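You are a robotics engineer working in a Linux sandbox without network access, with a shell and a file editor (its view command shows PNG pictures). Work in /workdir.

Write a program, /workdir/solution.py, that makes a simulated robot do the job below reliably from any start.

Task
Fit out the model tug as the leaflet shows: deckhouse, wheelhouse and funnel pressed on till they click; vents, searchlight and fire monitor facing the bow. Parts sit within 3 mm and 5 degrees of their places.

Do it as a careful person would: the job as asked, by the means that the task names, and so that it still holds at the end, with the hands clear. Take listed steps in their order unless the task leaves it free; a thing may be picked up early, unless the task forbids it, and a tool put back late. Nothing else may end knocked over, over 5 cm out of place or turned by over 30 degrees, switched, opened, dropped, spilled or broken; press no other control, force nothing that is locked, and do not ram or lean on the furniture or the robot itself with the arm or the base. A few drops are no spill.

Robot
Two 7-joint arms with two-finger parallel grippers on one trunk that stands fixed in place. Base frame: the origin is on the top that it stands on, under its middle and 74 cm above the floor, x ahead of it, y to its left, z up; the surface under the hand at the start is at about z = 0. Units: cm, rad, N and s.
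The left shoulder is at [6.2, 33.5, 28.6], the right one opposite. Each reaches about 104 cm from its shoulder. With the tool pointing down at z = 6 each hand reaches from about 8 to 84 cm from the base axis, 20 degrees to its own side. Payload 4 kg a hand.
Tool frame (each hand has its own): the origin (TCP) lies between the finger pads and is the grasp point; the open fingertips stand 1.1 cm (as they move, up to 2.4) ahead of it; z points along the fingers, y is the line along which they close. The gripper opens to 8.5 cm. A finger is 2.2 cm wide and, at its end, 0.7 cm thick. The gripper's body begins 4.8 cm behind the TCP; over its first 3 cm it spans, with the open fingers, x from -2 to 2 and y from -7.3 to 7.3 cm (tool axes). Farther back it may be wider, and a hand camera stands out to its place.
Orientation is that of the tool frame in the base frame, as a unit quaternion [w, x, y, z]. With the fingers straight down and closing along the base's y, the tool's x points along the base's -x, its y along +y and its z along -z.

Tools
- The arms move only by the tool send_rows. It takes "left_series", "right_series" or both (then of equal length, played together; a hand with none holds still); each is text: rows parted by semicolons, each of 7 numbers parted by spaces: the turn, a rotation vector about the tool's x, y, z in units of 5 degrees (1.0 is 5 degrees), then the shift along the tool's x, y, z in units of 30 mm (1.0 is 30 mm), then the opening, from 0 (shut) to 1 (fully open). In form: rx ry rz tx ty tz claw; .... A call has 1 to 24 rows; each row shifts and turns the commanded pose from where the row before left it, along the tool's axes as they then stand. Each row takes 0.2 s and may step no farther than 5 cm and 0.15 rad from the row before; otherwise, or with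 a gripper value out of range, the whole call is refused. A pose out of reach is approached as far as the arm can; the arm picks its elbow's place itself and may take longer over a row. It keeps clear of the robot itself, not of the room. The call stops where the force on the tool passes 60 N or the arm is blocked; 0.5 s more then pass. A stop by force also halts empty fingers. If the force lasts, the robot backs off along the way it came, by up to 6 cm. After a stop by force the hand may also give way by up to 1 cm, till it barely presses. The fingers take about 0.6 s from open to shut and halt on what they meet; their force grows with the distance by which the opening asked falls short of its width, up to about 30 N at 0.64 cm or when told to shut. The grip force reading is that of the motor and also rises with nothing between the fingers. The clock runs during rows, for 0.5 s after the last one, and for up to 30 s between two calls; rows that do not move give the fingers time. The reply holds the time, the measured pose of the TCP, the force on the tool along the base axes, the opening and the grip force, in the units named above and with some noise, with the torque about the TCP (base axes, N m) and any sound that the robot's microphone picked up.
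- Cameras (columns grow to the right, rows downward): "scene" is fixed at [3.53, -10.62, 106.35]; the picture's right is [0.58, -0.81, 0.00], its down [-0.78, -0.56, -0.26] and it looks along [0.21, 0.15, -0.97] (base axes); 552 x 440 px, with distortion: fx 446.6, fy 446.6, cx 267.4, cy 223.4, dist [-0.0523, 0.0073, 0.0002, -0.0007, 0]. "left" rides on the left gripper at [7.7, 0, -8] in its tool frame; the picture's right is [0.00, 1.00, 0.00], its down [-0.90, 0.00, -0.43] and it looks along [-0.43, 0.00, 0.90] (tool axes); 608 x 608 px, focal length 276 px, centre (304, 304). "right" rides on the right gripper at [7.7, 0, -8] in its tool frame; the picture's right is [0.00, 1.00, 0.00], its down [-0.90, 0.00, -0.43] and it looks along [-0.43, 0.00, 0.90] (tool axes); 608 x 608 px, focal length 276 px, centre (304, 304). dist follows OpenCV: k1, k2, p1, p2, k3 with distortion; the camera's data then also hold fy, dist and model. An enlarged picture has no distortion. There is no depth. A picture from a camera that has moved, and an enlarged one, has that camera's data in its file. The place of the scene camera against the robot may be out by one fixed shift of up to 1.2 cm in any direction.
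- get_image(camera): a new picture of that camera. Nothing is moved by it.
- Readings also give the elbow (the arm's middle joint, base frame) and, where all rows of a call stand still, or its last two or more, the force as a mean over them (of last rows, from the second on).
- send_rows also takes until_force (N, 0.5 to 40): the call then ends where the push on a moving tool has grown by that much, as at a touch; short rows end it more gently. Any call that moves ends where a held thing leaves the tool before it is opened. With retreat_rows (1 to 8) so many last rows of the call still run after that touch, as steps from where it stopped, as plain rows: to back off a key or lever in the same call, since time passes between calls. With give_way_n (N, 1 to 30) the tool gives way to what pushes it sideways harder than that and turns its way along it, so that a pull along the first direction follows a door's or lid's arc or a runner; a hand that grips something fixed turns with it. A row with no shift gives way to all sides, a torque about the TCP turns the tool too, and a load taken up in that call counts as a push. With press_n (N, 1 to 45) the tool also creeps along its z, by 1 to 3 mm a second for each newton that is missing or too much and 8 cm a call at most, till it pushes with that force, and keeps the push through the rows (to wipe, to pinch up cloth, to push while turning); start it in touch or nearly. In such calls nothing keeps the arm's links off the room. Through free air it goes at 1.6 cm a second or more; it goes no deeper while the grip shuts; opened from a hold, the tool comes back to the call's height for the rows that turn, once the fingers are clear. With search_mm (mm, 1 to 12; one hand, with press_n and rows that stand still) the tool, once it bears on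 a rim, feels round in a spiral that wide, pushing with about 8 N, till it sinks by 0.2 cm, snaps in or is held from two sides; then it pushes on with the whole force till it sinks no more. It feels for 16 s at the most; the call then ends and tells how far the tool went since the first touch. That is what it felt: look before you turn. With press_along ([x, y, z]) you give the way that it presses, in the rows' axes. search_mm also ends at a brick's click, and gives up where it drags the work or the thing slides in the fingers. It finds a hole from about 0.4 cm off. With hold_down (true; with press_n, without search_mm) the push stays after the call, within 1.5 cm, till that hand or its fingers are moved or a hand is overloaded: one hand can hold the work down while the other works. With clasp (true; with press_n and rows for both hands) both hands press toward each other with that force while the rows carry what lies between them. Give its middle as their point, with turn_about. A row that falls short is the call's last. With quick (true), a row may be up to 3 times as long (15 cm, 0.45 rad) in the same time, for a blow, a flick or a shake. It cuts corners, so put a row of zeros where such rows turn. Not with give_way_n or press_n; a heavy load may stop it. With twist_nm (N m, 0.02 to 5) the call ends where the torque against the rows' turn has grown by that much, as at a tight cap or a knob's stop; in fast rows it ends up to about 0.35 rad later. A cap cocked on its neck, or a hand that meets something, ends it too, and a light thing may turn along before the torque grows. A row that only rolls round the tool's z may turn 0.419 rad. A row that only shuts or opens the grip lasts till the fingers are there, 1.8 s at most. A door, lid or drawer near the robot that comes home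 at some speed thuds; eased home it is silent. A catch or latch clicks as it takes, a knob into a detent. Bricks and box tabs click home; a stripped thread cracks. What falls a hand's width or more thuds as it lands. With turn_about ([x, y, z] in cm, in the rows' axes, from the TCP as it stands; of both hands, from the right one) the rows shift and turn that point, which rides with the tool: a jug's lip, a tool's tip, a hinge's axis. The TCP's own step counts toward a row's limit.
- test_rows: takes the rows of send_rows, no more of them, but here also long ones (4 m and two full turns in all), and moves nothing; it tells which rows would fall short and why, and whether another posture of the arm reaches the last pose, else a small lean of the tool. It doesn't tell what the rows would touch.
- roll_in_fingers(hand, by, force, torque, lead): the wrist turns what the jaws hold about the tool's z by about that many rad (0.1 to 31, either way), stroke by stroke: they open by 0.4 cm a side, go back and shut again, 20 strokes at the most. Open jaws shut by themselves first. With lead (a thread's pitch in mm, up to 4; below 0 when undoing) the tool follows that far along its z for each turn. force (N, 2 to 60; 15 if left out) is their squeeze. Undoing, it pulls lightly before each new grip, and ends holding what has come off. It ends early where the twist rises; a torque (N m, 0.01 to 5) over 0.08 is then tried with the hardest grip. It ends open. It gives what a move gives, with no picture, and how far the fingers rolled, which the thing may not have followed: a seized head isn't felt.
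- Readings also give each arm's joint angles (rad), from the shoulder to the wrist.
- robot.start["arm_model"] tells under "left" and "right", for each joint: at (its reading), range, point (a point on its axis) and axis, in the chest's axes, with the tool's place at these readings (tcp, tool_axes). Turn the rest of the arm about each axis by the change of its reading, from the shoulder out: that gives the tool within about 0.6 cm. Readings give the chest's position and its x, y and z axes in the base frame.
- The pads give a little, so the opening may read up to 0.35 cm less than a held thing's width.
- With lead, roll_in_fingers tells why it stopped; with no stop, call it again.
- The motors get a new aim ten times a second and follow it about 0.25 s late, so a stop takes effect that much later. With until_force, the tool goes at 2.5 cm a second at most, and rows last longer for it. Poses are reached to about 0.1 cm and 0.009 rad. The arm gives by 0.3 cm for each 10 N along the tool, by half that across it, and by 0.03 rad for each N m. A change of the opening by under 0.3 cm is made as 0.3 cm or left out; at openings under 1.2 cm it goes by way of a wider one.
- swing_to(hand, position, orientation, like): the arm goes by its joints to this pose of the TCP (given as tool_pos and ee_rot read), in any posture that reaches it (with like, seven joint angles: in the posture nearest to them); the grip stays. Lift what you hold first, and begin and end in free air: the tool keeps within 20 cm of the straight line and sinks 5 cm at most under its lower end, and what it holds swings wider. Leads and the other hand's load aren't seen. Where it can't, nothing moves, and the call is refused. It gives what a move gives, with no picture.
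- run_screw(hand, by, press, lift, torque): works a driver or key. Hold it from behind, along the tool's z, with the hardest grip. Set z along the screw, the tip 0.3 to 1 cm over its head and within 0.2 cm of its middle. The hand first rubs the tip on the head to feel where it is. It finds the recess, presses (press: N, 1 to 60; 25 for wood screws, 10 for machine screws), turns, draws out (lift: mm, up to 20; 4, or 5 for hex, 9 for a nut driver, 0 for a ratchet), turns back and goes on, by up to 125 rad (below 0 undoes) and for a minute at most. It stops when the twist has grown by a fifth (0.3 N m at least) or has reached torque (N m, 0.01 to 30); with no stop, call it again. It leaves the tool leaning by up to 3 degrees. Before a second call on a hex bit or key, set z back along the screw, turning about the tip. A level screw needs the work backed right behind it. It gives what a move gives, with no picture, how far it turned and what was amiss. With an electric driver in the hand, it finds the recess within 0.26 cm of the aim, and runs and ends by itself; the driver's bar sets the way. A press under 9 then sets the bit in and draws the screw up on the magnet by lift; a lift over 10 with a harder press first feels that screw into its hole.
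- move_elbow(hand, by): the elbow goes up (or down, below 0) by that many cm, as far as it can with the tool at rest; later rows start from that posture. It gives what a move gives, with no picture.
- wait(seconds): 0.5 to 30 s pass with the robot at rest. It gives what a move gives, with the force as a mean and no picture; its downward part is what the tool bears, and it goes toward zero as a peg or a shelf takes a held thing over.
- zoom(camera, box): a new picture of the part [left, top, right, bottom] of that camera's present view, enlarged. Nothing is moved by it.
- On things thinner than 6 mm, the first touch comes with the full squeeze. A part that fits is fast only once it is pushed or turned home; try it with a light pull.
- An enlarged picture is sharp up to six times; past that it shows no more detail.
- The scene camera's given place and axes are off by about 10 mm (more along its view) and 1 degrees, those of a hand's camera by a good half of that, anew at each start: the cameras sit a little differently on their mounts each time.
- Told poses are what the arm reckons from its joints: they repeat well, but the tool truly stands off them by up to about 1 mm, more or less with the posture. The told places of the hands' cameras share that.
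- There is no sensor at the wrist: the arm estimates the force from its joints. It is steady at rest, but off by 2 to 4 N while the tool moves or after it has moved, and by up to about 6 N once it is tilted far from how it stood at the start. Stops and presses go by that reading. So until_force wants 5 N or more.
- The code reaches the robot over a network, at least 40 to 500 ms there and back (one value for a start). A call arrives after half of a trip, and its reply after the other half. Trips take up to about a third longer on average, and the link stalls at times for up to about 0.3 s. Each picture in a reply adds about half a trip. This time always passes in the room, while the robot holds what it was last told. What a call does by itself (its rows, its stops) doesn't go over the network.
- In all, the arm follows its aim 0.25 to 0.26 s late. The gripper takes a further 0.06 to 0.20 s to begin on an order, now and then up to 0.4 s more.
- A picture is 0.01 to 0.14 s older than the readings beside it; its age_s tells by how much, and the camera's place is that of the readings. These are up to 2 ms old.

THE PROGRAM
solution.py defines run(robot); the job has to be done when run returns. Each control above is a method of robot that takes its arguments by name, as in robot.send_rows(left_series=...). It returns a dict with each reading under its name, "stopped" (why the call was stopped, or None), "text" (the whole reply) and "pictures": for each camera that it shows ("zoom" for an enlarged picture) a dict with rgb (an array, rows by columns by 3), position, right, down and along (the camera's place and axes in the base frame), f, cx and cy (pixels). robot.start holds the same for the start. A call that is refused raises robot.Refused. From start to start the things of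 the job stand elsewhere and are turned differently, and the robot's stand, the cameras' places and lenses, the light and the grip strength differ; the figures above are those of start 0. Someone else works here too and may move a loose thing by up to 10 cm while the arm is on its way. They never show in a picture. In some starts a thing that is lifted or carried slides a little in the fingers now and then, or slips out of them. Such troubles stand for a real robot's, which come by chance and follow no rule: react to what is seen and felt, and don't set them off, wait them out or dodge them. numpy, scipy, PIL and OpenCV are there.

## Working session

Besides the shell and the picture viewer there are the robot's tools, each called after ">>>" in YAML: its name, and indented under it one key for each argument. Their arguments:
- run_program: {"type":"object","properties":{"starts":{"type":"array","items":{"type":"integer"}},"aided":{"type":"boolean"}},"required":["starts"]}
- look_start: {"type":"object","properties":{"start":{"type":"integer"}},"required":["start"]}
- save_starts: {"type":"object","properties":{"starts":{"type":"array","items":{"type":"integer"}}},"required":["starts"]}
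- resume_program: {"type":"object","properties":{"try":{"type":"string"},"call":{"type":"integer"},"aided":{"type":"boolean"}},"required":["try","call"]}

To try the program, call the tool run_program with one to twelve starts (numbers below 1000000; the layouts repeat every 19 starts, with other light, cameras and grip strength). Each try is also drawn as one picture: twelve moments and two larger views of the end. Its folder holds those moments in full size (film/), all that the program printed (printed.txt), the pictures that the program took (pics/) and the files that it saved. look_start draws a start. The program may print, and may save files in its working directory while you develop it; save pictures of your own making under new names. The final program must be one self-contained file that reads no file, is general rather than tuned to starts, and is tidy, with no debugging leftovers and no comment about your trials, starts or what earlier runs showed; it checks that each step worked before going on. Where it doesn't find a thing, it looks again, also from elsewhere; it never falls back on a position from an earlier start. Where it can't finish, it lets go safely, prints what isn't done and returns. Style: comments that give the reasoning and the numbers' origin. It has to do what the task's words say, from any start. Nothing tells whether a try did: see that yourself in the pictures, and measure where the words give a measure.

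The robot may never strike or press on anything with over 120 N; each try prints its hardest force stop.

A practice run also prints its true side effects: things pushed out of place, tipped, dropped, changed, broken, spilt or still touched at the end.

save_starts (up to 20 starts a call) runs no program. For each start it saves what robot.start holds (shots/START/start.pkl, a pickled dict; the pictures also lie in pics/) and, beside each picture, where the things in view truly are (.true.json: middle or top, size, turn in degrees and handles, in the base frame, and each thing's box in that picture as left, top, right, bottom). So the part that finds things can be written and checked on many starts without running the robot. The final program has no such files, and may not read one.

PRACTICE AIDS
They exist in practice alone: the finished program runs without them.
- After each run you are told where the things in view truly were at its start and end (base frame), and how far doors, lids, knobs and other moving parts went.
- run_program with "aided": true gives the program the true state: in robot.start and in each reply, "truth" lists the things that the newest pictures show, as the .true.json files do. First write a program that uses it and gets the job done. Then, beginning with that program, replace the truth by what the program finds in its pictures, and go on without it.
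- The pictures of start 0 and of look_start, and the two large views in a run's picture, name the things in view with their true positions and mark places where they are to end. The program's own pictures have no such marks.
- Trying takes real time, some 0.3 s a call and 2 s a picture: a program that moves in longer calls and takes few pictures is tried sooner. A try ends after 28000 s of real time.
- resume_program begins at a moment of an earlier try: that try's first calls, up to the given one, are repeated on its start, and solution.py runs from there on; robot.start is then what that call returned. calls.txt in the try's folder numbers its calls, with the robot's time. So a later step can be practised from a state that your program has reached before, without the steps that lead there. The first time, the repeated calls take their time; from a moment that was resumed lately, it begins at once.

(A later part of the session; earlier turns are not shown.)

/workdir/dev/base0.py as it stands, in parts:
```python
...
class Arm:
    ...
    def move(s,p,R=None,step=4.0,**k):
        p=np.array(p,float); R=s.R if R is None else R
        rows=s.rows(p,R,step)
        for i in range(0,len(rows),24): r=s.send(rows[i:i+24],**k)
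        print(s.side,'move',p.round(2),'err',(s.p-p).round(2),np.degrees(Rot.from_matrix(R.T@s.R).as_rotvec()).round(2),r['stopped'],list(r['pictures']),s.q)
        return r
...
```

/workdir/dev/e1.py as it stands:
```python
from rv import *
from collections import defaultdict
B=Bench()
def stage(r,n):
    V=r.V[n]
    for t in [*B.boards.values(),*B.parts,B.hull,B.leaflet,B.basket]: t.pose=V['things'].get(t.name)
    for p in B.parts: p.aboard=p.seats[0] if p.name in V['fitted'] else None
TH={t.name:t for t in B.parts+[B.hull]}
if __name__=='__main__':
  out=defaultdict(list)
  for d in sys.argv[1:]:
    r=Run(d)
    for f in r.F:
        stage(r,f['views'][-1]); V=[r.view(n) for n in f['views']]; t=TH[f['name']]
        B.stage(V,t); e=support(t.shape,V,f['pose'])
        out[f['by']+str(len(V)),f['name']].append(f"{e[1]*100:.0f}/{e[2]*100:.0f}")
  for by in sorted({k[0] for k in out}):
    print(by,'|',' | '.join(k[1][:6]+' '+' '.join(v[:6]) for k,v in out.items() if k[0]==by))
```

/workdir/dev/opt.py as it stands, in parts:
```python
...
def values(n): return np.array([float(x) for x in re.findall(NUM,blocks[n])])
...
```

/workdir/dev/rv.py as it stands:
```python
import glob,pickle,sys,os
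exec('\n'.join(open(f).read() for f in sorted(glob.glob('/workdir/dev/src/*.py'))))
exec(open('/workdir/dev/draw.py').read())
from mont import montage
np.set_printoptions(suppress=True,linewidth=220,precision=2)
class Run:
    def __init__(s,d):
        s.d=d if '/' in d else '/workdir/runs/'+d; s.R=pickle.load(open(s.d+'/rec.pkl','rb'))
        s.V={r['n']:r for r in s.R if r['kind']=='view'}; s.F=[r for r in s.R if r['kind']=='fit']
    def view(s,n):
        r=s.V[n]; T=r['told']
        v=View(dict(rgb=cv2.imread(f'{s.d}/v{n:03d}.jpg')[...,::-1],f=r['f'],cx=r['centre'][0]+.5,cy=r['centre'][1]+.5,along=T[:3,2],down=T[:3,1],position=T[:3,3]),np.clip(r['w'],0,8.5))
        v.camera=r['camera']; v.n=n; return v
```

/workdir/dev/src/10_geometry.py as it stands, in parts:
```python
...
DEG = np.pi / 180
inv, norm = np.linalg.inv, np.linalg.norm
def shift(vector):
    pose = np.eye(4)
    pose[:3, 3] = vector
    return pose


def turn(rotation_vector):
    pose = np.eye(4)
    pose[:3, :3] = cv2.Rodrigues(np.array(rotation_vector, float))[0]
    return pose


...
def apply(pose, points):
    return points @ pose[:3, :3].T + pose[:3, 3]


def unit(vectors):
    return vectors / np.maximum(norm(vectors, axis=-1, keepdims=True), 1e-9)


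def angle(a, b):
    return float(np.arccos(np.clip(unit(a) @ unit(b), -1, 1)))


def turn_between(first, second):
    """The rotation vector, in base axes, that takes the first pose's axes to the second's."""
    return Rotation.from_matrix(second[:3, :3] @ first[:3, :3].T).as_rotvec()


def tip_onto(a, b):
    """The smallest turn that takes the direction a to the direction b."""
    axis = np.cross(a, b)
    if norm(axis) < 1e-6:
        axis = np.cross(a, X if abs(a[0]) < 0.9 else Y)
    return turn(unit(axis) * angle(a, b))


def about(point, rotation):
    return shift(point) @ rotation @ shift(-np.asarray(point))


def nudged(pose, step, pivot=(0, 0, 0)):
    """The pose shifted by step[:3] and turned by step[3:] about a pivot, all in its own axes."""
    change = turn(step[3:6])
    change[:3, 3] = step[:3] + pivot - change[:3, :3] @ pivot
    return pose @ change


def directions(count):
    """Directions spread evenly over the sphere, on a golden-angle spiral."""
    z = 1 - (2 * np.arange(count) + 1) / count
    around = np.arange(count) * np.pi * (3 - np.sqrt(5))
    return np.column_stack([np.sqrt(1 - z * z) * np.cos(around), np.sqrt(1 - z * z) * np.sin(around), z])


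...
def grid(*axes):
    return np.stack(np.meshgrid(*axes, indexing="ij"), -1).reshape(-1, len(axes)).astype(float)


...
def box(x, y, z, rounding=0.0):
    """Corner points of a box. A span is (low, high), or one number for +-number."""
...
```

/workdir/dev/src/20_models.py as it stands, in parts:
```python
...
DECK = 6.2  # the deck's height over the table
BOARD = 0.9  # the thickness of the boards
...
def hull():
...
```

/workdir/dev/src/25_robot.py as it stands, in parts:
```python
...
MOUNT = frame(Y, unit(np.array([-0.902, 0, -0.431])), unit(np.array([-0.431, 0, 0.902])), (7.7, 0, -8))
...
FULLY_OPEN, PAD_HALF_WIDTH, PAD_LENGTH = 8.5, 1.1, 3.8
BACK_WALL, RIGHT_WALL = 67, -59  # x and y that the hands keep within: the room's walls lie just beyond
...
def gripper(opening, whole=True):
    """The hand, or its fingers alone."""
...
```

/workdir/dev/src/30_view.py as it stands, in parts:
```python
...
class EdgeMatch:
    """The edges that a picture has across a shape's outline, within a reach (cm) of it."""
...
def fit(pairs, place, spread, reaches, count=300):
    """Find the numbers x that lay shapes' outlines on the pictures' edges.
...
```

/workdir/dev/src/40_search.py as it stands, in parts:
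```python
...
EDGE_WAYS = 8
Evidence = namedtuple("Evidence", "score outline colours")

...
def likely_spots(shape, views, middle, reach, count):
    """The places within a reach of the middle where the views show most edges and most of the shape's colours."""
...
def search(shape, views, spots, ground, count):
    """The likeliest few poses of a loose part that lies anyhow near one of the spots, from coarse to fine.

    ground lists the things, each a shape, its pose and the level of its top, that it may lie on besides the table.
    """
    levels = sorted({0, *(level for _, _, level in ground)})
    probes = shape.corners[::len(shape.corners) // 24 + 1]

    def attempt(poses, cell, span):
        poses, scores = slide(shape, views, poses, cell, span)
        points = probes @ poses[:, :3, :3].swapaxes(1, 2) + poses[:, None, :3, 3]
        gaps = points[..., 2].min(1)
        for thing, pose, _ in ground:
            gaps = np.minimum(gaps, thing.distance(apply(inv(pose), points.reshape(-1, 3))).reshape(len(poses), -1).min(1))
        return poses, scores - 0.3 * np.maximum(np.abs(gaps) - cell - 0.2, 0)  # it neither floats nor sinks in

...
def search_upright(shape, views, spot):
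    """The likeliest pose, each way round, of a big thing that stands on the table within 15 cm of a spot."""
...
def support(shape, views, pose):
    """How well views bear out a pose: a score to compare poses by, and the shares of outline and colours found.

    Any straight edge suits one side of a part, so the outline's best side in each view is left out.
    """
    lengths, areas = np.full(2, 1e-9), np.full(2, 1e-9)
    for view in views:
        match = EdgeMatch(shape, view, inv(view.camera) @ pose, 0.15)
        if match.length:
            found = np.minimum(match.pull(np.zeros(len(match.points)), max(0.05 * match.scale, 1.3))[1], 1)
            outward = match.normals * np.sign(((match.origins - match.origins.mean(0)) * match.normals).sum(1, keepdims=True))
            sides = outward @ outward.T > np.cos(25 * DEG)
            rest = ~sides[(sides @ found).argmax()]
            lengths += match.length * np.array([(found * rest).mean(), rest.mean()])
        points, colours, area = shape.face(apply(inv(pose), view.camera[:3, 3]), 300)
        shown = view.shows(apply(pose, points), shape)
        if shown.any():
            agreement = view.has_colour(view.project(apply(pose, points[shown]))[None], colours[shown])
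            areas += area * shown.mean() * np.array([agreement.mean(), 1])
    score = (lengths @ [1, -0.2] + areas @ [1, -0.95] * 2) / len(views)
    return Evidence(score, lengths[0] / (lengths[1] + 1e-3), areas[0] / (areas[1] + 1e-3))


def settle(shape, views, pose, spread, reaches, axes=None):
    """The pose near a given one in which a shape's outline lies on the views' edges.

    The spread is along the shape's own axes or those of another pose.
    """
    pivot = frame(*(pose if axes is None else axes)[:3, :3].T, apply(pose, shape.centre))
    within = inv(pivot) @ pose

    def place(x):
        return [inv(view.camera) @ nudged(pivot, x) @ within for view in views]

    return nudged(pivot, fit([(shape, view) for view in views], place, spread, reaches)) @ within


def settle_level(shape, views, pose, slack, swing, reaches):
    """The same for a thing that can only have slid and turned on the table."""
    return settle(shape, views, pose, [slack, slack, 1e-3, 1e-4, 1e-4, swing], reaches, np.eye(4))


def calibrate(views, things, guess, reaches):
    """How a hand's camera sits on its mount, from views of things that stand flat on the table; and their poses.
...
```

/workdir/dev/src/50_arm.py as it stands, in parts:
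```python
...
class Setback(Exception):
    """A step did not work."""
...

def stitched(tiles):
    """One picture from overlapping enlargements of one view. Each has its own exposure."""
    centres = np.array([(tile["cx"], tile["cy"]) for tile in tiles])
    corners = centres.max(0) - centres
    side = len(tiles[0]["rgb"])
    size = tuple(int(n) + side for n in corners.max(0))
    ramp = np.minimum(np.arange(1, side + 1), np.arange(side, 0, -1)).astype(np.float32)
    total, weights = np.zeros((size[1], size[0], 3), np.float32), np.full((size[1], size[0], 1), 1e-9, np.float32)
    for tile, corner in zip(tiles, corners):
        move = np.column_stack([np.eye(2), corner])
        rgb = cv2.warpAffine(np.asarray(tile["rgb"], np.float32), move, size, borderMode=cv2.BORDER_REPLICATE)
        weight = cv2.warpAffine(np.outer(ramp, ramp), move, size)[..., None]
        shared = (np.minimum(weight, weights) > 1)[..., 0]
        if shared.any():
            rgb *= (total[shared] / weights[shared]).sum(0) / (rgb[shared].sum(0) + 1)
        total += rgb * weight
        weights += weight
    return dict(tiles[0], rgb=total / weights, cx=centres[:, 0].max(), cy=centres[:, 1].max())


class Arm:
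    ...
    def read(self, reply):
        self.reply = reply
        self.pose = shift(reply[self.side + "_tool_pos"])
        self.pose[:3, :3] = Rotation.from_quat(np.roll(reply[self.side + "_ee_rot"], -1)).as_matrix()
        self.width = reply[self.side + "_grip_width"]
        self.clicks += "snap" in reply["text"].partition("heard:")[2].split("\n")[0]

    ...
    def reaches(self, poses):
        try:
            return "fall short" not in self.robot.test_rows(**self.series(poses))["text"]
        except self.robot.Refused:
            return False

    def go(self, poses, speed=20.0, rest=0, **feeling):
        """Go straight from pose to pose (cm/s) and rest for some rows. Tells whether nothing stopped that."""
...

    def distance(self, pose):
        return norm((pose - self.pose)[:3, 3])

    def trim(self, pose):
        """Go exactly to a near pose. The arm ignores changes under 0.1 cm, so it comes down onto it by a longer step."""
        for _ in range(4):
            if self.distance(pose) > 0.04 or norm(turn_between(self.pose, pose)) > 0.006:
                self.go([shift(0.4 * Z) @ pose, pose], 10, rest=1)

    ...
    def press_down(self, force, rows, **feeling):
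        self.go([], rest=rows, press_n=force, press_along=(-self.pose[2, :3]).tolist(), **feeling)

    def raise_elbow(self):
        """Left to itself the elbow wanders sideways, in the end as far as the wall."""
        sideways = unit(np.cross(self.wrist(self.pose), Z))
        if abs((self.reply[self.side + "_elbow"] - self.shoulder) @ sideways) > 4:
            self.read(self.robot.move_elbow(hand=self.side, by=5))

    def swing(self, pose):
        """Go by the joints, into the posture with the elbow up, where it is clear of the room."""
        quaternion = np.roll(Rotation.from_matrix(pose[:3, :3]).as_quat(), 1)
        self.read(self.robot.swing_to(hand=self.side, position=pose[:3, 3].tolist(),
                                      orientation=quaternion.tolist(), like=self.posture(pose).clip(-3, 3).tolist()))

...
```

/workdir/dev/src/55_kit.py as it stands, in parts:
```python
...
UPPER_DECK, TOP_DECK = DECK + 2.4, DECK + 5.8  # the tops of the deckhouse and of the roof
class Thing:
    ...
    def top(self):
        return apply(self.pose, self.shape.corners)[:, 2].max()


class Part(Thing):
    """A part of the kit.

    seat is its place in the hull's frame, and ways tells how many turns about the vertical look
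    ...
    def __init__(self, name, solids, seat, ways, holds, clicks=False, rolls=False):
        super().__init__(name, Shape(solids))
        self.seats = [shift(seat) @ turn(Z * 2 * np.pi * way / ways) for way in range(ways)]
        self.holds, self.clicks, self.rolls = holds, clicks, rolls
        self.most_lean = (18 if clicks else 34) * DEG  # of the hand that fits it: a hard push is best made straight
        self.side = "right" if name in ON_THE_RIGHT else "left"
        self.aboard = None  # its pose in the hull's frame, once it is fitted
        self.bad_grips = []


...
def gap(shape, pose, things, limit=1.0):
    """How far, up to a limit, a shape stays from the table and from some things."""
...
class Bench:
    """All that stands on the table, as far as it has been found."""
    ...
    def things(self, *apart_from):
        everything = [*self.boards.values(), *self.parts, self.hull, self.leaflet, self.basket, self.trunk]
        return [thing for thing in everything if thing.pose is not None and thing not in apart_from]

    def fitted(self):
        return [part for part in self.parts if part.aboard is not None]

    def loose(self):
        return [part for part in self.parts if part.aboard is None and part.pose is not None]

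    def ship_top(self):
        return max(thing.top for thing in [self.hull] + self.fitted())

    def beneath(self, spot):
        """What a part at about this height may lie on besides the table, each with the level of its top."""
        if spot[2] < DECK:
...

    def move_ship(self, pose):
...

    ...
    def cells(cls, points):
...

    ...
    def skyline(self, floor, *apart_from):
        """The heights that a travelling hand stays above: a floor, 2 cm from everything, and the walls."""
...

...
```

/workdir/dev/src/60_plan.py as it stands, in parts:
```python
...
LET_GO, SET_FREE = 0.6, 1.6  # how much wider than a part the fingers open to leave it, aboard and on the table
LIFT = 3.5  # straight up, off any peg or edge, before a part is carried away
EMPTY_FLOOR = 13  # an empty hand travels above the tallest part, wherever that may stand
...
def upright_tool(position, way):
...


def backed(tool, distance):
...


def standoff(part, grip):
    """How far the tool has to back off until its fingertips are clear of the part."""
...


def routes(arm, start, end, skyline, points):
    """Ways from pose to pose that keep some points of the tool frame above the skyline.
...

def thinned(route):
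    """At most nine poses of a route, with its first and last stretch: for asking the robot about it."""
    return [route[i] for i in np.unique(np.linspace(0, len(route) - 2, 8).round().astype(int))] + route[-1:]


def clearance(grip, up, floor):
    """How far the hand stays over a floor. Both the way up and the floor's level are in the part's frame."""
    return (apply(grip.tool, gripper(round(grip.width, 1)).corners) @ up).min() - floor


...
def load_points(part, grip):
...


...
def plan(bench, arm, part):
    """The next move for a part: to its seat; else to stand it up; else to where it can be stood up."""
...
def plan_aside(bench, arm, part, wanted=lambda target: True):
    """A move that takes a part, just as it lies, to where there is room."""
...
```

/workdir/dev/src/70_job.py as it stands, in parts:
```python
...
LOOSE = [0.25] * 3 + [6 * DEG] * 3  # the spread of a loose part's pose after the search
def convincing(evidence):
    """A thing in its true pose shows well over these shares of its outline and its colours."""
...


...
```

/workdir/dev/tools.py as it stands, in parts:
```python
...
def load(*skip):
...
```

```bash
cd /workdir/dev; cat > e2.py <<'EOF'
from e1 import *
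# false positives: look for the wrong part in close views
import time
r=Run(sys.argv[1]); F=[f for f in r.F if f['by']=='find_part' and len(f['views'])==2]
seen=set()
for f in F:
    if f['name'] in seen: continue
    seen.add(f['name']); stage(r,f['views'][-1]); V=[r.view(n) for n in f['views']]; t=TH[f['name']]; c=apply(f['pose'],t.shape.centre)
    line=f"{t.name[:8]}: "
    for p in B.parts:
        if p.name=='starboard vent' or p.shape.radius>t.shape.radius+2.5: continue
        B.stage(V,t,p,*B.boards.values())
        P=search(p.shape,V,[c],[(b.shape,b.pose,BOARD) for b in B.boards.values()],3)
        e=max(support(p.shape,V,settle(p.shape,V,q,LOOSE,[.3,.2,.12])) for q in P)
        line+=f"{'*'*(p.name[-4:]==t.name[-4:])}{p.name[:4]} {e[0]:.0f}:{e[1]*100:.0f}/{e[2]*100:.0f} "
    print(line,flush=True)
EOF
(OMP_NUM_THREADS=1 timeout 550 python3 e2.py 011_start9 > /tmp/e9.out &  OMP_NUM_THREADS=1 timeout 550 python3 e2.py 011_start13 > /tmp/e13.out; wait); cat /tmp/e9.out /tmp/e13.out
```

```text
deckhous: *deck 41:80/96 wind -7:26/4 winc -13:17/31 life -4:4/86 flag 0:26/86 port -2:3/89 funn -21:15/10 *whee -19:16/15 roof 1:47/89 fire -3:18/12 sear -4:4/29 mast -12:5/22 
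windlass: *wind 13:73/82 winc -13:24/4 life -10:29/5 flag -0:32/60 port -3:34/4 funn -14:18/17 whee -20:22/12 roof -2:17/82 fire -2:39/1 sear -3:29/1 
winch: wind -7:37/5 *winc 11:67/90 life -3:10/82 flag -2:25/70 port -2:2/92 funn -13:21/15 whee -18:27/11 roof -10:24/35 fire -2:33/7 sear -1:48/18 mast -6:20/7 
lifeboat: wind -11:14/4 winc -14:3/35 *life 11:82/95 flag -2:10/60 port -0:11/98 funn -19:4/4 whee -20:10/11 roof -5:21/68 fire -3:18/10 sear -4:1/12 mast -2:20/16 
flagstaf: wind -7:25/2 winc -15:7/35 life -8:8/21 *flag 4:73/79 port -1:31/57 funn -18:6/4 whee -21:9/17 roof -2:24/77 fire -2:29/3 sear -3:26/33 mast -5:15/17 
port ven: wind -7:22/4 winc -14:9/9 life -8:10/44 flag -2:15/56 *port 4:75/78 funn -17:7/4 whee -21:6/12 roof -8:6/44 fire -2:27/4 sear -3:25/18 
starboar: wind -8:16/15 winc -5:13/45 life -4:9/83 flag -0:25/78 *port -2:6/88 funn -12:11/28 whee -10:15/50 roof -2:9/93 fire -4:15/5 sear -4:15/4 
funnel: wind -9:12/15 winc -11:25/19 life -4:2/87 flag -0:27/74 port -2:13/66 *funn 12:77/68 whee -19:23/15 roof -2:1/92 fire -3:17/20 sear -2:15/49 mast -4:14/16 
wheelhou: wind -7:22/4 winc -15:20/11 life -3:25/67 flag -1:25/70 port -3:31/11 funn -11:25/43 *whee 7:86/72 roof -3:8/89 fire -1:25/47 sear -1:27/61 mast -6:24/40 
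roof: wind -8:18/9 winc -13:10/16 life -3:7/89 flag 1:35/83 port 0:18/97 funn -17:12/3 whee -20:41/3 *roof 11:77/95 fire -3:19/14 sear -3:7/26 mast -5:23/10 
fire mon: wind -7:23/2 winc -13:15/8 life -3:3/92 flag -1:21/76 port -1:3/86 funn -17:7/4 whee -18:4/27 roof -1:2/96 *fire 5:84/94 sear -2:31/6 
searchli: wind -7:25/2 winc -14:13/28 life -4:7/78 flag -2:13/69 port -2:42/8 funn -15:8/16 whee -20:10/13 roof -5:2/81 fire -2:30/22 *sear 4:77/88 
mast: deck -9:1/91 wind -9:18/1 winc -15:4/34 life -7:13/29 flag -4:25/3 port -3:36/4 funn -13:13/27 whee -14:5/45 roof -13:6/14 fire -2:33/20 sear 1:37/87 *mast 9:75/85 
deckhous: *deck 46:84/96 wind -7:21/6 winc -12:14/36 life -2:11/90 flag 0:35/77 port -1:2/95 funn -16:8/9 *whee -22:10/8 roof 3:45/93 fire -3:23/6 sear -4:12/22 mast -12:13/11 
windlass: *wind 13:71/84 winc -14:18/20 life -7:8/60 flag -1:21/66 port -1:0/97 funn -15:16/13 whee -19:17/17 roof -5:10/83 fire -2:37/0 sear -3:34/1 
winch: wind -7:34/4 *winc 10:70/90 life -4:5/67 flag -2:28/58 port -1:12/80 funn -14:18/15 whee -18:22/9 roof -4:8/74 fire -2:34/4 sear -2:34/5 mast -5:7/17 
lifeboat: wind -11:6/5 winc -14:10/31 *life 11:83/94 flag -2:14/79 port -0:15/96 funn -18:8/4 whee -21:9/9 roof -5:11/75 fire -4:10/5 sear -4:9/11 mast -2:17/21 
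flagstaf: wind -8:22/2 winc -14:7/30 life -8:14/45 *flag 6:78/83 port -0:33/69 funn -17:10/4 whee -20:14/8 roof -2:32/67 fire -3:24/2 sear -3:26/26 mast -4:20/14 
port ven: wind -9:14/2 winc -14:8/13 life -6:14/60 flag -0:28/57 *port 4:79/72 funn -17:8/4 whee -21:7/18 roof -7:9/61 fire -2:31/17 sear -2:37/2 
starboar: wind -6:23/12 winc -12:5/44 life -2:9/92 flag -0:27/73 *port 4:67/96 funn -15:11/11 whee -23:6/6 roof -1:2/96 fire -2:28/2 sear -3:25/32 
funnel: wind -4:15/23 winc -10:20/31 life -3:12/70 flag -1:25/68 port -1:10/85 *funn 8:73/57 whee -15:19/23 roof -5:31/55 fire -2:22/1 sear -2:11/54 mast -5:16/19 
wheelhou: wind -8:23/0 winc -15:12/28 life -0:24/88 flag -3:27/4 port -3:31/3 funn -8:22/41 *whee 15:87/91 roof -13:16/17 fire -1:20/64 sear -1:19/73 mast -5:17/40 
roof: wind -9:11/10 winc -11:16/38 life -2:11/92 flag 2:39/79 port 0:22/98 funn -15:17/12 whee -19:38/4 *roof 15:91/99 fire -3:23/10 sear -4:7/25 mast -3:36/12 
fire mon: wind -6:27/3 winc -14:9/9 life -4:7/83 flag -2:24/58 port -1:42/34 funn -17:9/5 whee -21:5/19 roof -2:2/94 *fire 4:78/86 sear -3:29/8 
searchli: wind -8:20/1 winc -15:9/2 life -7:14/21 flag -3:20/8 port -3:39/7 funn -15:9/16 whee -20:9/16 roof -11:6/13 fire -2:28/22 *sear 4:73/84 
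mast: deck -1:0/97 wind -8:20/3 winc -14:10/26 life -5:5/84 flag -1:26/58 port -1:7/94 funn -12:12/30 whee -20:10/17 roof -3:10/91 fire -2:29/16 sear 0:27/83 *mast 13:77/84 
```

```bash
cd /workdir/dev; cp src/70_job.py old_70_job.txt; rm src/70_job.py
python3 - <<'EOF'
import re
s=open('src/40_search.py').read()
s=s.replace("ground lists the things, each a shape, its pose and the level of its top, that it may lie on besides the table.","ground lists the things, each with the level of its top, that it may lie on besides the table.")
s=s.replace("levels = sorted({0, *(level for _, _, level in ground)})","levels = sorted({0, *(level for _, level in ground)})")
s=s.replace("""        for thing, pose, _ in ground:
            gaps = np.minimum(gaps, thing.distance(apply(inv(pose), points.reshape(-1, 3))).reshape(len(poses), -1).min(1))
""","""        for thing, _ in ground:
            distances = thing.shape.distance(apply(inv(thing.pose), points.reshape(-1, 3)))
            gaps = np.minimum(gaps, distances.reshape(len(poses), -1).min(1))
""")
s=s.replace('''def settle(shape, views, pose, spread, reaches, axes=None):''','''def convincing(evidence, outline=0.45):
    """From near by, a thing in its true pose shows over half of its outline and colours; a chance match a third."""
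    return evidence.outline > outline and evidence.colours > 0.35


def likeliest(shape, views, poses):
    return max(((pose, support(shape, views, pose)) for pose in poses), key=lambda pair: pair[1])


def settle(shape, views, pose, spread, reaches, axes=None):''')
s=s.replace('Evidence = namedtuple("Evidence", "score outline colours")','Evidence = namedtuple("Evidence", "score outline colours shown")')
s=s.replace('''    """How well views bear out a pose: a score to compare poses by, and the shares of outline and colours found.

    Any straight edge suits one side of a part, so the outline's best side in each view is left out.
    """
    lengths, areas = np.full(2, 1e-9), np.full(2, 1e-9)
    for view in views:
        match = EdgeMatch(shape, view, inv(view.camera) @ pose, 0.15)
''','''    """How well views bear out a pose: a score, the shares of outline and colours found, and the share in sight.

    Any straight edge suits one side of a part, so the outline's best side in each view is left out.
    """
    lengths, areas, in_sight = np.full(2, 1e-9), np.full(2, 1e-9), 0
    for view in views:
        match = EdgeMatch(shape, view, inv(view.camera) @ pose, 0.15)
        in_sight += match.share / len(views)
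''')
s=s.replace("areas[0] / (areas[1] + 1e-3))","areas[0] / (areas[1] + 1e-3), in_sight)")
open('src/40_search.py','w').write(s)
s=open('src/55_kit.py').read()
s=s.replace('''        self.bad_grips = []
''','''        self.lost_at = None  # where it was last, while its pose is not known
        self.bad_grips = []

    def lose(self, spot):
        self.lost_at, self.pose, self.aboard = spot, None, None
''')
open('src/55_kit.py','w').write(s)
EOF
cat > src/70_scout.py <<'EOF'
# ---------------------------------------------------------------- getting about and looking

# Where the camera stands (x, y for the left hand) and which way it lies from the fingers while
# it surveys its half of the table. Four headings let the camera's own errors be told apart.
STATIONS = [(32, 37, 90), (40, 22, 0), (32, 14, -90), (22, 22, -170)]
PARK = (31, 47, 90)
LOOSE = [0.25] * 3 + [6 * DEG] * 3  # the spread of a loose part's pose after the search
WAIST = 1.8  # about the height of a loose part's middle
FROM_AFAR = 0.27  # the share of its outline that makes a part worth a closer look


class Scout:
    """Moves the hands over the bench, and keeps what is known of it up to date."""

    def __init__(self, robot):
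        self.bench = Bench()
        self.arms = [Arm(robot, "right"), Arm(robot, "left")]
        self.active = None  # the arm that is not parked

    @staticmethod
    def station(arm, x, y, way, height):
        return upright_tool((x, y * arm.sign, height), way * DEG * arm.sign) @ shift(-MOUNT[0, 3] * X)

    def unfold(self):
        """A shelf hangs over the far side of the table: both wrists come out from under it before they rise."""
        for arm in self.arms:
            arm.go([shift((31 - arm.pose[0, 3], 26 * arm.sign - arm.pose[1, 3], 0)) @ arm.pose])
        for arm in self.arms:
            arm.swing(self.station(arm, *PARK, 32))

    def travel(self, arm, end):
        """Take an empty hand over everything to a pose."""
        ways = list(routes(arm, arm.pose, end, self.bench.skyline(EMPTY_FLOOR), gripper(FULLY_OPEN).cloud))
        if not ways:
            raise Setback(f"the {arm.side} arm finds no way")
        if not arm.follow(ways, 22):
            # The wrist has wound itself up. A swing may sink by 5 cm, so it is made high up.
            arm.go([shift(max(27 - arm.pose[2, 3], 0) * Z) @ arm.pose])
            arm.swing(shift(max(27 - end[2, 3], 0) * Z) @ end)
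            if not arm.follow([[arm.pose, end]], 22):
                raise Setback(f"the {arm.side} arm falls short")

    def use(self, arm):
        """Only one arm is over the table's middle at a time."""
        if self.active not in (arm, None):
            self.travel(self.active, self.station(self.active, *PARK, 32))
        self.active = arm
        return arm

    def arms_for(self, spot):
        """The arms, the nearer one first."""
        return sorted(self.arms, key=lambda arm: norm(arm.shoulder - spot) - 12 * (arm is self.active))

    def survey(self, arm):
        arm.opening, views = FULLY_OPEN, []
        for station in STATIONS:
            self.travel(self.use(arm), self.station(arm, *station, 36))
            views.append(arm.look(box((8, 55), sorted((-16 * arm.sign, 55 * arm.sign)), 0), 16))
        return views

    def overlook(self, spot, *regions):
        """Two views of each region (points and the detail wanted), from above a spot to its left and right."""
        arm = self.use(self.arms_for(spot)[0])
        outward = (spot - arm.shoulder)[:2]
        over = np.clip(arm.shoulder[:2] + unit(outward) * max(norm(outward), 22), (20, RIGHT_WALL + 18), (44, 55))
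        poses = [upright_tool((*over, 22), np.arctan2(outward[1], outward[0])) @ shift(aside * Y) for aside in (-8, 8)]
        arm.opening, skyline, views = FULLY_OPEN, self.bench.skyline(EMPTY_FLOOR), []
        for pose in sorted(poses, key=arm.distance):
            cloud = apply(pose, gripper(FULLY_OPEN).cloud)
            self.travel(arm, shift(np.clip((skyline[Bench.cells(cloud)] - cloud[:, 2]).max(), 0, 4.5) * Z) @ pose)
            views.append([arm.look(*region) for region in regions])
        return list(zip(*views))

    # ------------------------------------------------------------ the big things

    def find_upright(self, thing, views, spot):
        self.bench.stage(views, thing, *self.bench.parts)
        poses = [settle_level(thing.shape, views, pose, 0.5, 2 * DEG, [0.8, 0.5, 0.3])
                 for pose in search_upright(thing.shape, views, np.array(spot))]
        thing.pose = max(poses, key=lambda pose: sum(support(thing.shape, views, pose)[1:3]))

    def get_bearings(self, arm):
        """Find how this hand's camera sits, the big things, and the parts on its side."""
        bench, views = self.bench, self.survey(arm)
        board, middle = bench.boards[arm.side], np.array([32, 28 * arm.sign, WAIST])

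        # The board's plain outline is caught from afar, though the views disagree by up to 3 cm at first.
        def trial(pose):
            error, (pose,) = calibrate(views, [(board.shape, pose)], np.eye(4), [2.5, 2, 1.5, 1, 0.6, 0.3])
            return support(board.shape, views, pose).outline, error

        guesses = [search_upright(board.shape, [view], middle)[0] for view in views]
        arm.mount_error = trial(max(guesses, key=lambda pose: trial(pose)[0]))[1]
        for thing, spot in ((bench.hull, (28, 0, 0)), (board, middle), (bench.leaflet, (58, 0, 0)), (bench.basket, (42, 58, 0))):
            if (thing.pose is None or thing is bench.hull) and spot[1] * arm.sign >= 0:
                self.find_upright(thing, views, spot)
        near = []
        for way in (-140, -20, 100):
            self.travel(arm, upright_tool(bench.hull.pose[:3, 3] + 20 * Z, way * DEG * arm.sign) @ shift(-2.5 * X))
            near.append(arm.look(apply(bench.hull.pose, bench.hull.shape.corners)))
        bench.stage(views, *bench.things())
        arm.mount_error, (bench.hull.pose, board.pose) = calibrate(
            views + near, [(bench.hull.shape, bench.hull.pose), (board.shape, board.pose)], arm.mount_error,
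            [0.8, 0.5, 0.3, 0.2, 0.15])
        if not all(convincing(support(bench.hull.shape, some, bench.hull.pose), 0.4) for some in (views, near[-1:])):
            raise Setback("the hull is not made out")
        self.find_parts(views, middle, 26, [part for part in bench.parts if part.pose is None and part.side == arm.side])

    def see_ship(self, views, spot):
        """Make the ship's pose exact near a spot. Tells whether the views show it about where it was."""
        bench = self.bench
        members = [(bench.hull.shape, np.eye(4))] + [(part.shape, part.aboard) for part in bench.fitted()]
        before, pivot = bench.hull.pose, apply(inv(bench.hull.pose), spot)

        def place(x):
            return [inv(view.camera) @ nudged(before, x, pivot) @ aboard for view in views for _, aboard in members]

        bench.stage(views)
        pose = nudged(before, fit([(shape, view) for view in views for shape, _ in members], place,
                                  [0.2, 0.2, 1e-3, 1e-4, 1e-4, DEG], [0.4, 0.25, 0.12, 0.07], 900), pivot)
        evidence = [support(shape, views, pose @ aboard) for shape, aboard in members]
        weights = [each.shown * shape.radius + 1e-6 for each, (shape, _) in zip(evidence, members)]
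        if np.average([each.outline for each in evidence], weights=weights) < 0.4:
            return False
        bench.move_ship(pose)
        return True

    def find_ship(self, views):
        """Look for the ship round about where it was."""
        print("The ship has been moved.")
        bench, before = self.bench, self.bench.hull.pose
        self.find_upright(bench.hull, views, bench.hull.centre)
        bench.move_ship(bench.hull.pose)
        if not self.see_ship(views, bench.hull.centre):
            bench.move_ship(before)
            raise Setback("the ship is not made out")

    def visit_ship(self, part):
        """Two views of a part on the ship, with the ship's pose made sure."""
        (views,) = self.overlook(part.centre, (part.surroundings(2.5), 0))
        if not self.see_ship(views, part.centre):
            aboard = inv(self.bench.hull.pose) @ part.pose
            self.find_ship(*self.overlook(self.bench.hull.centre, (self.bench.hull.surroundings(10), 16)))
            part.pose = self.bench.hull.pose @ aboard
            (views,) = self.overlook(part.centre, (part.surroundings(2.5), 0))
            self.see_ship(views, part.centre)
        return views

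    # ------------------------------------------------------------ the parts

    def find_part(self, part, views, spots, outline, masked=False):
        """Look for a part near some spots, with or without what lies beneath masked out."""
        ground = self.bench.beneath(spots[0])
        self.bench.stage(views, part, *(thing for thing, _ in ground if not masked))
        poses = [*search(part.shape, views, spots, ground, 6), *([] if part.pose is None else [part.pose])]
        self.bench.stage(views, part)
        pose, evidence = likeliest(part.shape, views, [settle(part.shape, views, pose, LOOSE, [0.3, 0.2, 0.12]) for pose in poses])
        part.pose = self.at_rest(part, views, pose) if convincing(evidence, outline) else None

    def at_rest(self, part, views, pose):
        """The pose made more exact by knowing that the part lies on something level."""
        centre = apply(pose, part.shape.centre)
        if angle(pose[:3, 2], Z) < (6 if part.rolls else 2.5) * DEG:
            pose = about(centre, tip_onto(pose[:3, 2], Z)) @ pose
        lowest = apply(pose, part.shape.corners)[:, 2].min()
        level = min([0, *(level for _, level in self.bench.beneath(centre))], key=lambda level: abs(level - lowest))
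        if abs(level - lowest) < 0.35:
            pose = shift((level - lowest) * Z) @ pose
        return settle_level(part.shape, views, pose, 0.2, 3 * DEG, [0.2, 0.1])

    def find_parts(self, views, middle, reach, parts):
        """Look for parts all over a region: the conspicuous ones first, so that they mislead no other search."""
        for count, outline, masked in ((7, 0.38, True), (14, FROM_AFAR, False)):
            for part in sorted(parts, key=lambda part: -len(part.shape.skin)):
                if part.pose is None:
                    self.bench.stage(views, *(thing for thing, _ in self.bench.beneath(middle) if not masked))
                    self.find_part(part, views, likely_spots(part.shape, views, middle, reach, count), outline, masked)

    def confirm(self, part):
        """Look closely at where a part is thought to be, and whether its neighbours are still in their places."""
        spot = part.centre
        close, wide = self.overlook(spot, (part.surroundings(3), 0), (spot + box(15, 15, 0), 18))
        self.bench.stage(wide)
        for thing in [other for other in self.bench.loose() if other is not part] + [self.bench.hull]:
            pose = settle_level(thing.shape, wide, thing.pose, 0.1, DEG, [0.3, 0.2])
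            evidence = support(thing.shape, wide, pose)
            if evidence.shown > 0.5 and not convincing(evidence, FROM_AFAR):
                self.find_ship(wide) if thing is self.bench.hull else thing.lose(thing.centre)
        self.find_part(part, close, [spot], 0.45)
        if part.pose is None:
            part.lose(spot if part.lost_at is None else part.lost_at)
            self.find_parts(wide, spot * (1, 1, 0) + WAIST * Z, 13, [part])
            return False
        part.lost_at = None
        return True

    def regions(self, spot):
        """Views, each with a middle and a reach, of the places to search: round a spot first, if there is one."""
        ship = self.bench.hull.centre * (1, 1, 0)
        nearby = [ship + (level + 1) * Z for level in (DECK, UPPER_DECK)]
        sweep = list(grid((18, 36, 50), np.arange(-45, 46, 18), [WAIST]))
        if spot is not None:
            spot = spot * (1, 1, 0) + WAIST * Z
            near_ship = self.bench.hull.shape.distance(apply(inv(self.bench.hull.pose), spot[None] + 3 * Z))[0] < 3
            nearby, sweep = [spot] + nearby * near_ship, sorted(sweep, key=lambda middle: norm(middle - spot))
            for middle in nearby:
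                yield *self.overlook(middle, (middle + box(17, 17, 0), 30)), middle, 15
        for arm in self.arms_for(ship if spot is None else spot):
            yield self.survey(arm), np.array([32, 22 * arm.sign, WAIST]), 32
        for middle in sweep:
            yield *self.overlook(middle, (middle + box(15, 15, 0), 18)), middle, 13

    def locate(self, part):
        """Make sure of a loose part's pose, and search for it if it is not where it was."""
        regions = None
        while True:
            for _ in range(2):
                if part.pose is not None and self.confirm(part):
                    return
            regions = regions or self.regions(part.lost_at)
            region = next(regions, None)
            if region is None:
                raise Setback(f"the {part.name} is nowhere to be seen")
            part.pose = None
            self.find_parts(*region, [part])
EOF
cat > src/80_job.py <<'EOF'
# ---------------------------------------------------------------- handling a part

ON_PEG = 0.4  # a part that stays this far over its seat stands on top of a peg: they are 0.6 to 0.85 cm tall
OVER_PEGS = 1.0


class Transfer:
    """One move: a part is taken, and then fitted or set down."""

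    def __init__(self, scout, move):
        self.scout, self.bench, self.move = scout, scout.bench, move
        self.arm, self.part, self.grip = move.arm, move.part, move.grip

    def carry_out(self):
        self.take()
        origin = self.part.pose
        try:
            self.go_to(shift(LIFT * Z) @ origin, 5)
            self.check_grip(self.look())
            if self.move.final:
                self.fit_on(inv(self.bench.hull.pose) @ self.move.target)
            else:
                self.set_down(self.move.target)
        except (Setback, self.arm.robot.Refused):
            if self.holds():
                self.go_to(shift(LIFT * Z) @ self.carried(), 5)
                self.set_down(origin, looking=False)
            raise

    def take(self):
        arm, part, grip = self.arm, self.part, self.grip
        back = standoff(part, grip)
        arm.opening = min(grip.width + 3, FULLY_OPEN)
        self.scout.travel(arm, backed(part.pose @ grip.tool, back))
        view = arm.look(part.surroundings(0.5))
        self.bench.stage([view], part)
        pose = settle_level(part.shape, [view], part.pose, 0.2, 1.5 * DEG, [0.35, 0.2, 0.1])
        if support(part.shape, [view], pose).outline < 0.4:  # colours do not tell here, in the hand's shadow
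            raise Setback(f"the {part.name} does not lie as it did")
        part.pose, tool = pose, pose @ grip.tool
        arm.opening = min(grip.width + self.move.spare, FULLY_OPEN)
        arm.go([backed(tool, back - 0.5)], rest=2)
        if arm.go([backed(tool, 0.3)], 2.5, until_force=8):
            arm.go([tool], 2.5, 1, until_force=8)
        if arm.distance(tool) < 0.25:
            arm.trim(tool, 0.07)
            arm.grip(0)
        if abs(arm.width - grip.width) > 0.4:
            part.bad_grips.append(grip)
            self.let_go(self.move.spare)
            raise Setback(f"the fingers did not get hold of the {part.name}")
        # The closing fingers centre the part; across them it stays where it was.
        self.grip = grip._replace(tool=grip.tool @ shift((inv(tool) @ arm.pose)[:3, 3] * (1, 0, 1)))

    def holds(self):
        return self.arm.opening == 0 and self.arm.width > 0.12

    def carried(self):
        return self.arm.pose @ inv(self.grip.tool)

    def check_hold(self):
        if not self.holds():
            self.part.lose(self.arm.pose[:3, 3])
            raise Setback(f"the {self.part.name} slipped out of the fingers")

    def go_to(self, pose, speed):
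        """Move the part straight to a pose."""
        done = self.arm.go([pose @ self.grip.tool], speed, 1)
        self.check_hold()
        if not done:
            raise Setback(f"the {self.part.name} was stopped on its way")

    def carry_to(self, pose, floor):
        """Move the part over everything to a pose."""
        ways = routes(self.arm, self.arm.pose, pose @ self.grip.tool, self.bench.skyline(floor, self.part),
                      load_points(self.part, self.grip))
        try:
            if not self.arm.follow(ways, 14):
                raise Setback(f"the {self.arm.side} arm finds no way with the {self.part.name}")
        finally:
            self.check_hold()

    def look(self, *more_points):
        self.part.pose = self.carried()
        return self.arm.look(np.vstack([self.part.surroundings(0.5), *more_points]))

    def check_grip(self, view):
        """See whether the part has slid between the pads, and if so where it is now.

        One view tells little about distance and pitch, so the grip as it was made is kept unless the view is against it.
        """
        part, tool = self.part, view.hand[1]
        self.bench.stage([view], part)
        expected = tool @ inv(self.grip.tool)
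        centre = apply(expected, part.shape.centre)

        def attempt(pose, spread):
            pose = settle(part.shape, [view], pose, spread, [0.3, 0.2, 0.1, 0.06], tool)
            return support(part.shape, [view], pose).outline, pose

        free = [0.2, 0.05, 0.2, 0.5 * DEG, 8 * DEG, (4 if part.rolls else 0.5) * DEG]
        outline, pose = attempt(expected, [0.1, 0.1, 1e-3, 1e-4, 1e-4, 1e-4])
        if outline < max(0.45, attempt(pose, free)[0] - 0.15) or norm(apply(pose, part.shape.centre) - centre) > 0.12:
            starts = [shift(tool[:3, :3] @ (x, 0, z)) @ about(centre, turn(tool[:3, 1] * pitch)) @ expected
                      for x, z, pitch in grid((0, -0.5, 0.5), (0, 0.5), (0, -0.2, 0.2))]
            outline, pose = max((attempt(start, free) for start in starts), key=lambda pair: pair[0])
            if outline < 0.4:
                raise Setback(f"the {part.name} is not in the fingers as it should be")
            print(f"The {part.name} has slid in the fingers.")
        part.pose, self.grip = pose, self.grip._replace(tool=inv(pose) @ tool)

    def let_go(self, spare):
        self.arm.grip(self.grip.width + spare)
        self.arm.go([backed(self.arm.pose, standoff(self.part, self.grip))], 4)

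    def set_down(self, target, looking=True):
        self.carry_to(shift(2 * Z) @ target, LIFT)
        if looking:
            self.check_grip(self.look())
        self.arm.go([shift(height * Z) @ target @ self.grip.tool for height in (1, -0.4)], 1, until_force=5)
        self.let_go(SET_FREE)
        self.part.pose = target

    def take_aim(self, seat):
        """Look at the part and its seat together, so that the camera's errors cancel. Gives the seat's pose."""
        bench = self.bench
        target = bench.hull.pose @ seat
        view = self.look(apply(target, self.part.shape.corners), target[:3, 3] + box(3.5, 3.5, 0))
        self.check_grip(view)
        return bench.hull.pose @ seat if self.scout.see_ship([view], target[:3, 3]) else None

    def fit_on(self, seat):
        arm, part, bench = self.arm, self.part, self.bench
        floor, clicks = bench.ship_top() + 1, arm.clicks
        hover = shift((floor - seat[2, 3]) * Z)  # over all of the ship, in case that has been moved
        for _ in range(4):
            self.carry_to(hover @ bench.hull.pose @ seat, floor)
            target = self.take_aim(seat)
            if target is None:
                self.scout.find_ship([arm.look(bench.hull.surroundings(10), 25)])
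                continue
            self.go_to(shift(self.leeway(target) + (OVER_PEGS + 0.3) * Z) @ target, 4)
            target = self.take_aim(seat)
            if target is not None and self.thread(target):
                break
            self.go_to(shift((floor - self.carried()[2, 3]) * Z) @ self.carried(), 4)
        else:
            raise Setback(f"the {part.name} does not go onto its pegs")
        if part.clicks:
            self.press_till_click(clicks)
        self.let_go(LET_GO)
        if part.clicks and arm.clicks == clicks:  # the pads slid along it: push on its top instead
            arm.grip(0)
            clear = arm.pose
            arm.go([target @ self.grip.tool], 1.5, until_force=6)
            self.press_till_click(clicks)
            arm.go([clear], 4)
        part.pose, part.aboard = target, seat
        if part.clicks and arm.clicks == clicks:
            print(f"The {part.name} was not heard to click.")

    def leeway(self, target):
        """The step aside that keeps part and hand farthest from their neighbours on the way down to the pegs."""
        others, hand = self.bench.things(self.part), gripper(round(self.grip.width, 1))
        if gap(hand, target @ self.grip.tool, others) < 0:
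            raise Setback(f"the fingers are in the way of the {self.part.name} as they hold it now")

        def room(aside):
            pose = shift(aside + 1.5 * Z) @ target
            return gap(hand, pose @ self.grip.tool, others, gap(self.part.shape, pose, others, 0.4))

        return max(0.25 * grid((0, -1, 1), (0, -1, 1), [0]) @ target[:3, :3].T, key=room)

    def thread(self, target):
        """Lower the part onto its pegs. Tells whether it went on."""
        arm, home = self.arm, target @ self.grip.tool
        arm.trim(shift(OVER_PEGS * Z) @ home, 0.04)
        arm.go([shift(-0.3 * Z) @ home], 0.6, until_force=6)
        self.check_hold()
        arm.press_down(10, 5)  # the pegs' cones draw it in
        if (arm.pose - home)[2, 3] > ON_PEG:
            arm.press_down(10, 2, search_mm=3)
        self.check_hold()
        return (arm.pose - home)[2, 3] < ON_PEG

    def press_till_click(self, clicks):
        """Push fits take up to 24 N, and the force is told to within 6 N."""
        for force in (30, 40):
            if self.arm.clicks == clicks:
                self.arm.press_down(force, 10)


# ---------------------------------------------------------------- the job

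MOST_MOVES = 10  # for one part: three at the most if all goes well


def inspect(scout, part):
    """Look at a fitted part. One that is not well within 3 mm and 5 degrees of its place counts as loose again."""
    views, bench = scout.visit_ship(part), scout.bench
    seated = bench.hull.pose @ part.aboard
    bench.stage(views, part)
    pose = settle(part.shape, views, seated, [0.1, 0.1, 0.3, DEG, DEG, 6 * DEG], [0.4, 0.2, 0.1, 0.06])
    off, turned_by = apply(pose, part.shape.centre) - part.centre, turn_between(seated, pose)
    if len(part.seats) > 2:  # round
        turned_by[2] = 0
    if not convincing(support(part.shape, views, pose), 0.4) or norm(off - 0.1 * Z) > 0.25 or norm(turned_by) > 4 * DEG:
        print(f"The {part.name} does not sit right.")
        if not part.clicks:
            part.pose, part.aboard = pose, None


def next_move(scout, part):
    """A move that brings a part on, by either arm; else one that clears a neighbour out of its way."""
    bench = scout.bench
    scout.locate(part)
    for other in bench.parts:
        if other.pose is None:
            scout.locate(other)
    for arm in sorted(scout.arms, key=lambda arm: norm(arm.shoulder - part.centre)):
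        if move := plan(bench, scout.use(arm), part):
            return move
    for other in sorted(bench.loose(), key=lambda other: norm(other.centre - part.centre))[1:3]:
        scout.locate(other)
        if move := plan_aside(bench, scout.active, other):
            return move
    raise Setback(f"there is no way to take the {part.name}")


def persist(robot, done, step, tries):
    """Repeat a step until it is done."""
    for _ in range(tries):
        if not done():
            try:
                step()
            except (Setback, robot.Refused) as setback:
                print(f"Setback: {setback}.")
    if not done():
        raise Setback("too many tries")


def fit_out(robot, scout):
    def advance():
        Transfer(scout, next_move(scout, part)).carry_out()
        if part.aboard is not None:
            inspect(scout, part)

    scout.unfold()
    for arm in scout.arms:
        found = []
        persist(robot, lambda: found, lambda: found.append(scout.get_bearings(arm)), 3)
    for part in scout.bench.parts:
        persist(robot, lambda: part.aboard is not None, advance, MOST_MOVES)
    # The parts that stand on a single peg may have been brushed round since.
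    for part in scout.bench.parts[:-1]:
        if part.rolls and not part.clicks:
            inspect(scout, part)
            persist(robot, lambda: part.aboard is not None, advance, MOST_MOVES)


def run(robot):
    scout = Scout(robot)
    try:
        fit_out(robot, scout)
    except (Setback, robot.Refused) as setback:
        print(f"Stopped: {setback}.")
    try:
        if scout.active:
            scout.active.grip(max(scout.active.opening, scout.active.width + LET_GO))
        scout.use(None)
    except (Setback, robot.Refused) as setback:
        print(f"The hand is not parked: {setback}.")
    left = [part.name for part in scout.bench.parts if part.aboard is None]
    print("Not fitted: " + ", ".join(left) + "." if left else "The tug is fitted out.")
EOF
python3 - <<'EOF'
s=open('/workdir/dev/src/50_arm.py').read()
s=s.replace('''    def distance(self, pose):''','''    def follow(self, ways, speed):
        """Go along the first of some routes that the joints allow. Tells whether there is one."""
        route = next((route for route in ways if self.reaches(thinned(route))), [])
        for first in range(0, len(route), 8):
            if not self.go(route[first:first + 8], speed, rest=1):
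                raise Setback(f"the {self.side} hand was stopped on its way")
            self.raise_elbow()
        return bool(route)

    def distance(self, pose):''')
s=s.replace('''    def trim(self, pose):''','''    def trim(self, pose, tolerance):''').replace("self.distance(pose) > 0.04 or","self.distance(pose) > tolerance or")
p=open('/workdir/dev/src/60_plan.py').read()
i=p.index('def thinned'); j=p.index('def clearance'); th=p[i:j]; p=p[:i]+p[j:]
s=s.replace('def stitched(tiles):',th+'def stitched(tiles):')
open('/workdir/dev/src/50_arm.py','w').write(s); open('/workdir/dev/src/60_plan.py','w').write(p)
s=open('/workdir/dev/src/55_kit.py').read()
s=s.replace('''        return apply(self.pose, self.shape.corners)[:, 2].max()
''','''        return apply(self.pose, self.shape.corners)[:, 2].max()

    def surroundings(self, margin):
        """Points that enclose it, with a margin."""
        return (apply(self.pose, self.shape.corners)[:, None] + margin * directions(12)).reshape(-1, 3)
''')
open('/workdir/dev/src/55_kit.py','w').write(s)
EOF
python3 - <<'EOF'
import pickle
R=pickle.load(open('/workdir/runs/011_start13/rec.pkl','rb'))
V=[r for r in R if r['kind']=='view']
print(V[17]['truth'][:3]); print(len(V))
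EOF
sed -n 1,12p /workdir/runs/011_start13/calls.txt | cut -c1-200; wc -l /workdir/runs/011_start13/calls.txt; cat /workdir/shots/0/pics/000_left.true.json | head -50
```

```text
[{'name': 'tug hull on its plinth', 'centre': [25.3, 12.5, 3.8], 'size': [30.0, 10.0, 7.6], 'yaw': 158.0, 'tilt': 0, 'foot_top_z': [0.0, 7.6]}, {'name': 'wheelhouse roof', 'centre': [39.2, -28.1, 1.8], 'size': [4.4, 4.4, 1.8], 'yaw': 2.0, 'tilt': 0, 'foot_top_z': [0.9, 2.7]}, {'name': 'brass searchlight', 'centre': [29.5, -15.8, 2.1], 'size': [1.3, 1.2, 2.4], 'yaw': -27.0, 'tilt': 0, 'foot_top_z': [0.9, 3.3]}]
145
1 2.5 s send_rows
2 5.1 s send_rows
3 18.9 s swing_to
4 30.8 s swing_to
5 30.9 s test_rows
6 33.1 s send_rows
7 33.3 s zoom
8 33.5 s zoom
9 33.6 s zoom
10 33.8 s zoom
11 34.1 s zoom
12 34.3 s zoom
740 /workdir/runs/011_start13/calls.txt
{"time_s": 0.0, "things": [{"name": "tug hull on its plinth", "centre": [22.8, 0.5, 3.8], "size": [30.0, 10.0, 7.6], "yaw": 6.0, "tilt": 0, "foot_top_z": [0.0, 7.6], "box": [142, 0, 280, 252]}, {"name": "wheelhouse roof", "centre": [36.4, -39.3, 1.8], "size": [4.4, 4.4, 1.8], "yaw": 180.0, "tilt": 0, "foot_top_z": [0.9, 2.7]}, {"name": "brass searchlight", "centre": [18.3, -19.1, 1.2], "size": [1.3, 1.2, 2.4], "yaw": 98.0, "tilt": 0, "foot_top_z": [0.0, 2.4], "box": [31, 59, 58, 79]}, {"name": "red fire monitor", "centre": [37.8, -20.0, 2.2], "size": [2.2, 1.1, 2.5], "yaw": 83.0, "tilt": 0, "foot_top_z": [0.9, 3.4], "box": [80, 237, 96, 247]}, {"name": "yellow mast", "centre": [31.9, -19.3, 5.0], "size": [1.3, 4.2, 10.0], "yaw": 76.0, "tilt": 0, "foot_top_z": [0.0, 10.0], "box": [26, 183, 96, 221]}, {"name": "cowl vent", "centre": [28.5, 36.7, 2.5], "size": [1.3, 1.5, 3.2], "yaw": -46.0, "tilt": 0, "foot_top_z": [0.9, 4.1], "box": [500, 163, 524, 177]},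 {"name": "cowl vent", "centre": [18.9, 31.2, 2.5], "size": [1.3, 1.5, 3.2], "yaw": -27.0, "tilt": 0, "foot_top_z": [0.9, 4.1], "box": [479, 62, 504, 83]}, {"name": "green anchor windlass", "centre": [15.8, -24.0, 0.9], "size": [2.0, 3.0, 2.0], "yaw": 14.0, "tilt": 117, "foot_top_z": [-0.4, 2.2], "box": [0, 28, 17, 60]}, {"name": "blue towing winch", "centre": [33.2, 12.4, 1.2], "size": [2.6, 3.6, 2.8], "yaw": -101.0, "tilt": 104, "foot_top_z": [-0.4, 2.8], "box": [308, 192, 334, 223]}, {"name": "orange lifeboat", "centre": [39.6, 15.7, 1.5], "size": [2.0, 5.0, 2.1], "yaw": 13.0, "tilt": 23, "foot_top_z": [-0.4, 3.5], "box": [324, 245, 358, 261]}, {"name": "flagstaff", "centre": [23.6, 21.1, 3.6], "size": [2.5, 1.1, 5.4], "yaw": -90.0, "tilt": 0, "foot_top_z": [0.9, 6.3], "box": [382, 115, 417, 130]}, {"name": "white deckhouse", "centre": [37.7, 27.9, 2.5], "size": [12.0, 4.8, 3.2], "yaw": 77.0, "tilt": 0, "foot_top_z": [0.9, 4.1], "box": [382, 213, 479, 267]}, {"name": "brown wheelhouse", "centre": [26.3, -36.3, 2.4], "size": [3.8, 3.8, 3.0], "yaw": -136.0, "tilt": 0, "foot_top_z": [0.9, 3.9]}, {"name": "yellow funnel", "centre": [22.1, 25.6, 3.2], "size": [2.8, 2.8, 4.6], "yaw": -102.0, "tilt": 0, "foot_top_z": [0.9, 5.5], "box": [419, 86, 462, 123]}, {"name": "tug leaflet", "centre": [57.4, -6.0, 13.3], "size": [42.0, 19.3, 26.5], "yaw": -92.0, "tilt": 0, "foot_top_z": [0.0, 26.5], "box": [0, 298, 349, 546]}, {"name": "wheelhouse board", "centre": [29.8, -30.0, 0.8], "size": [20.0, 22.0, 1.6], "yaw": -90.0, "tilt": 0, "foot_top_z": [0.0, 1.6], "box": [0, 76, 106, 261]}]}
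```

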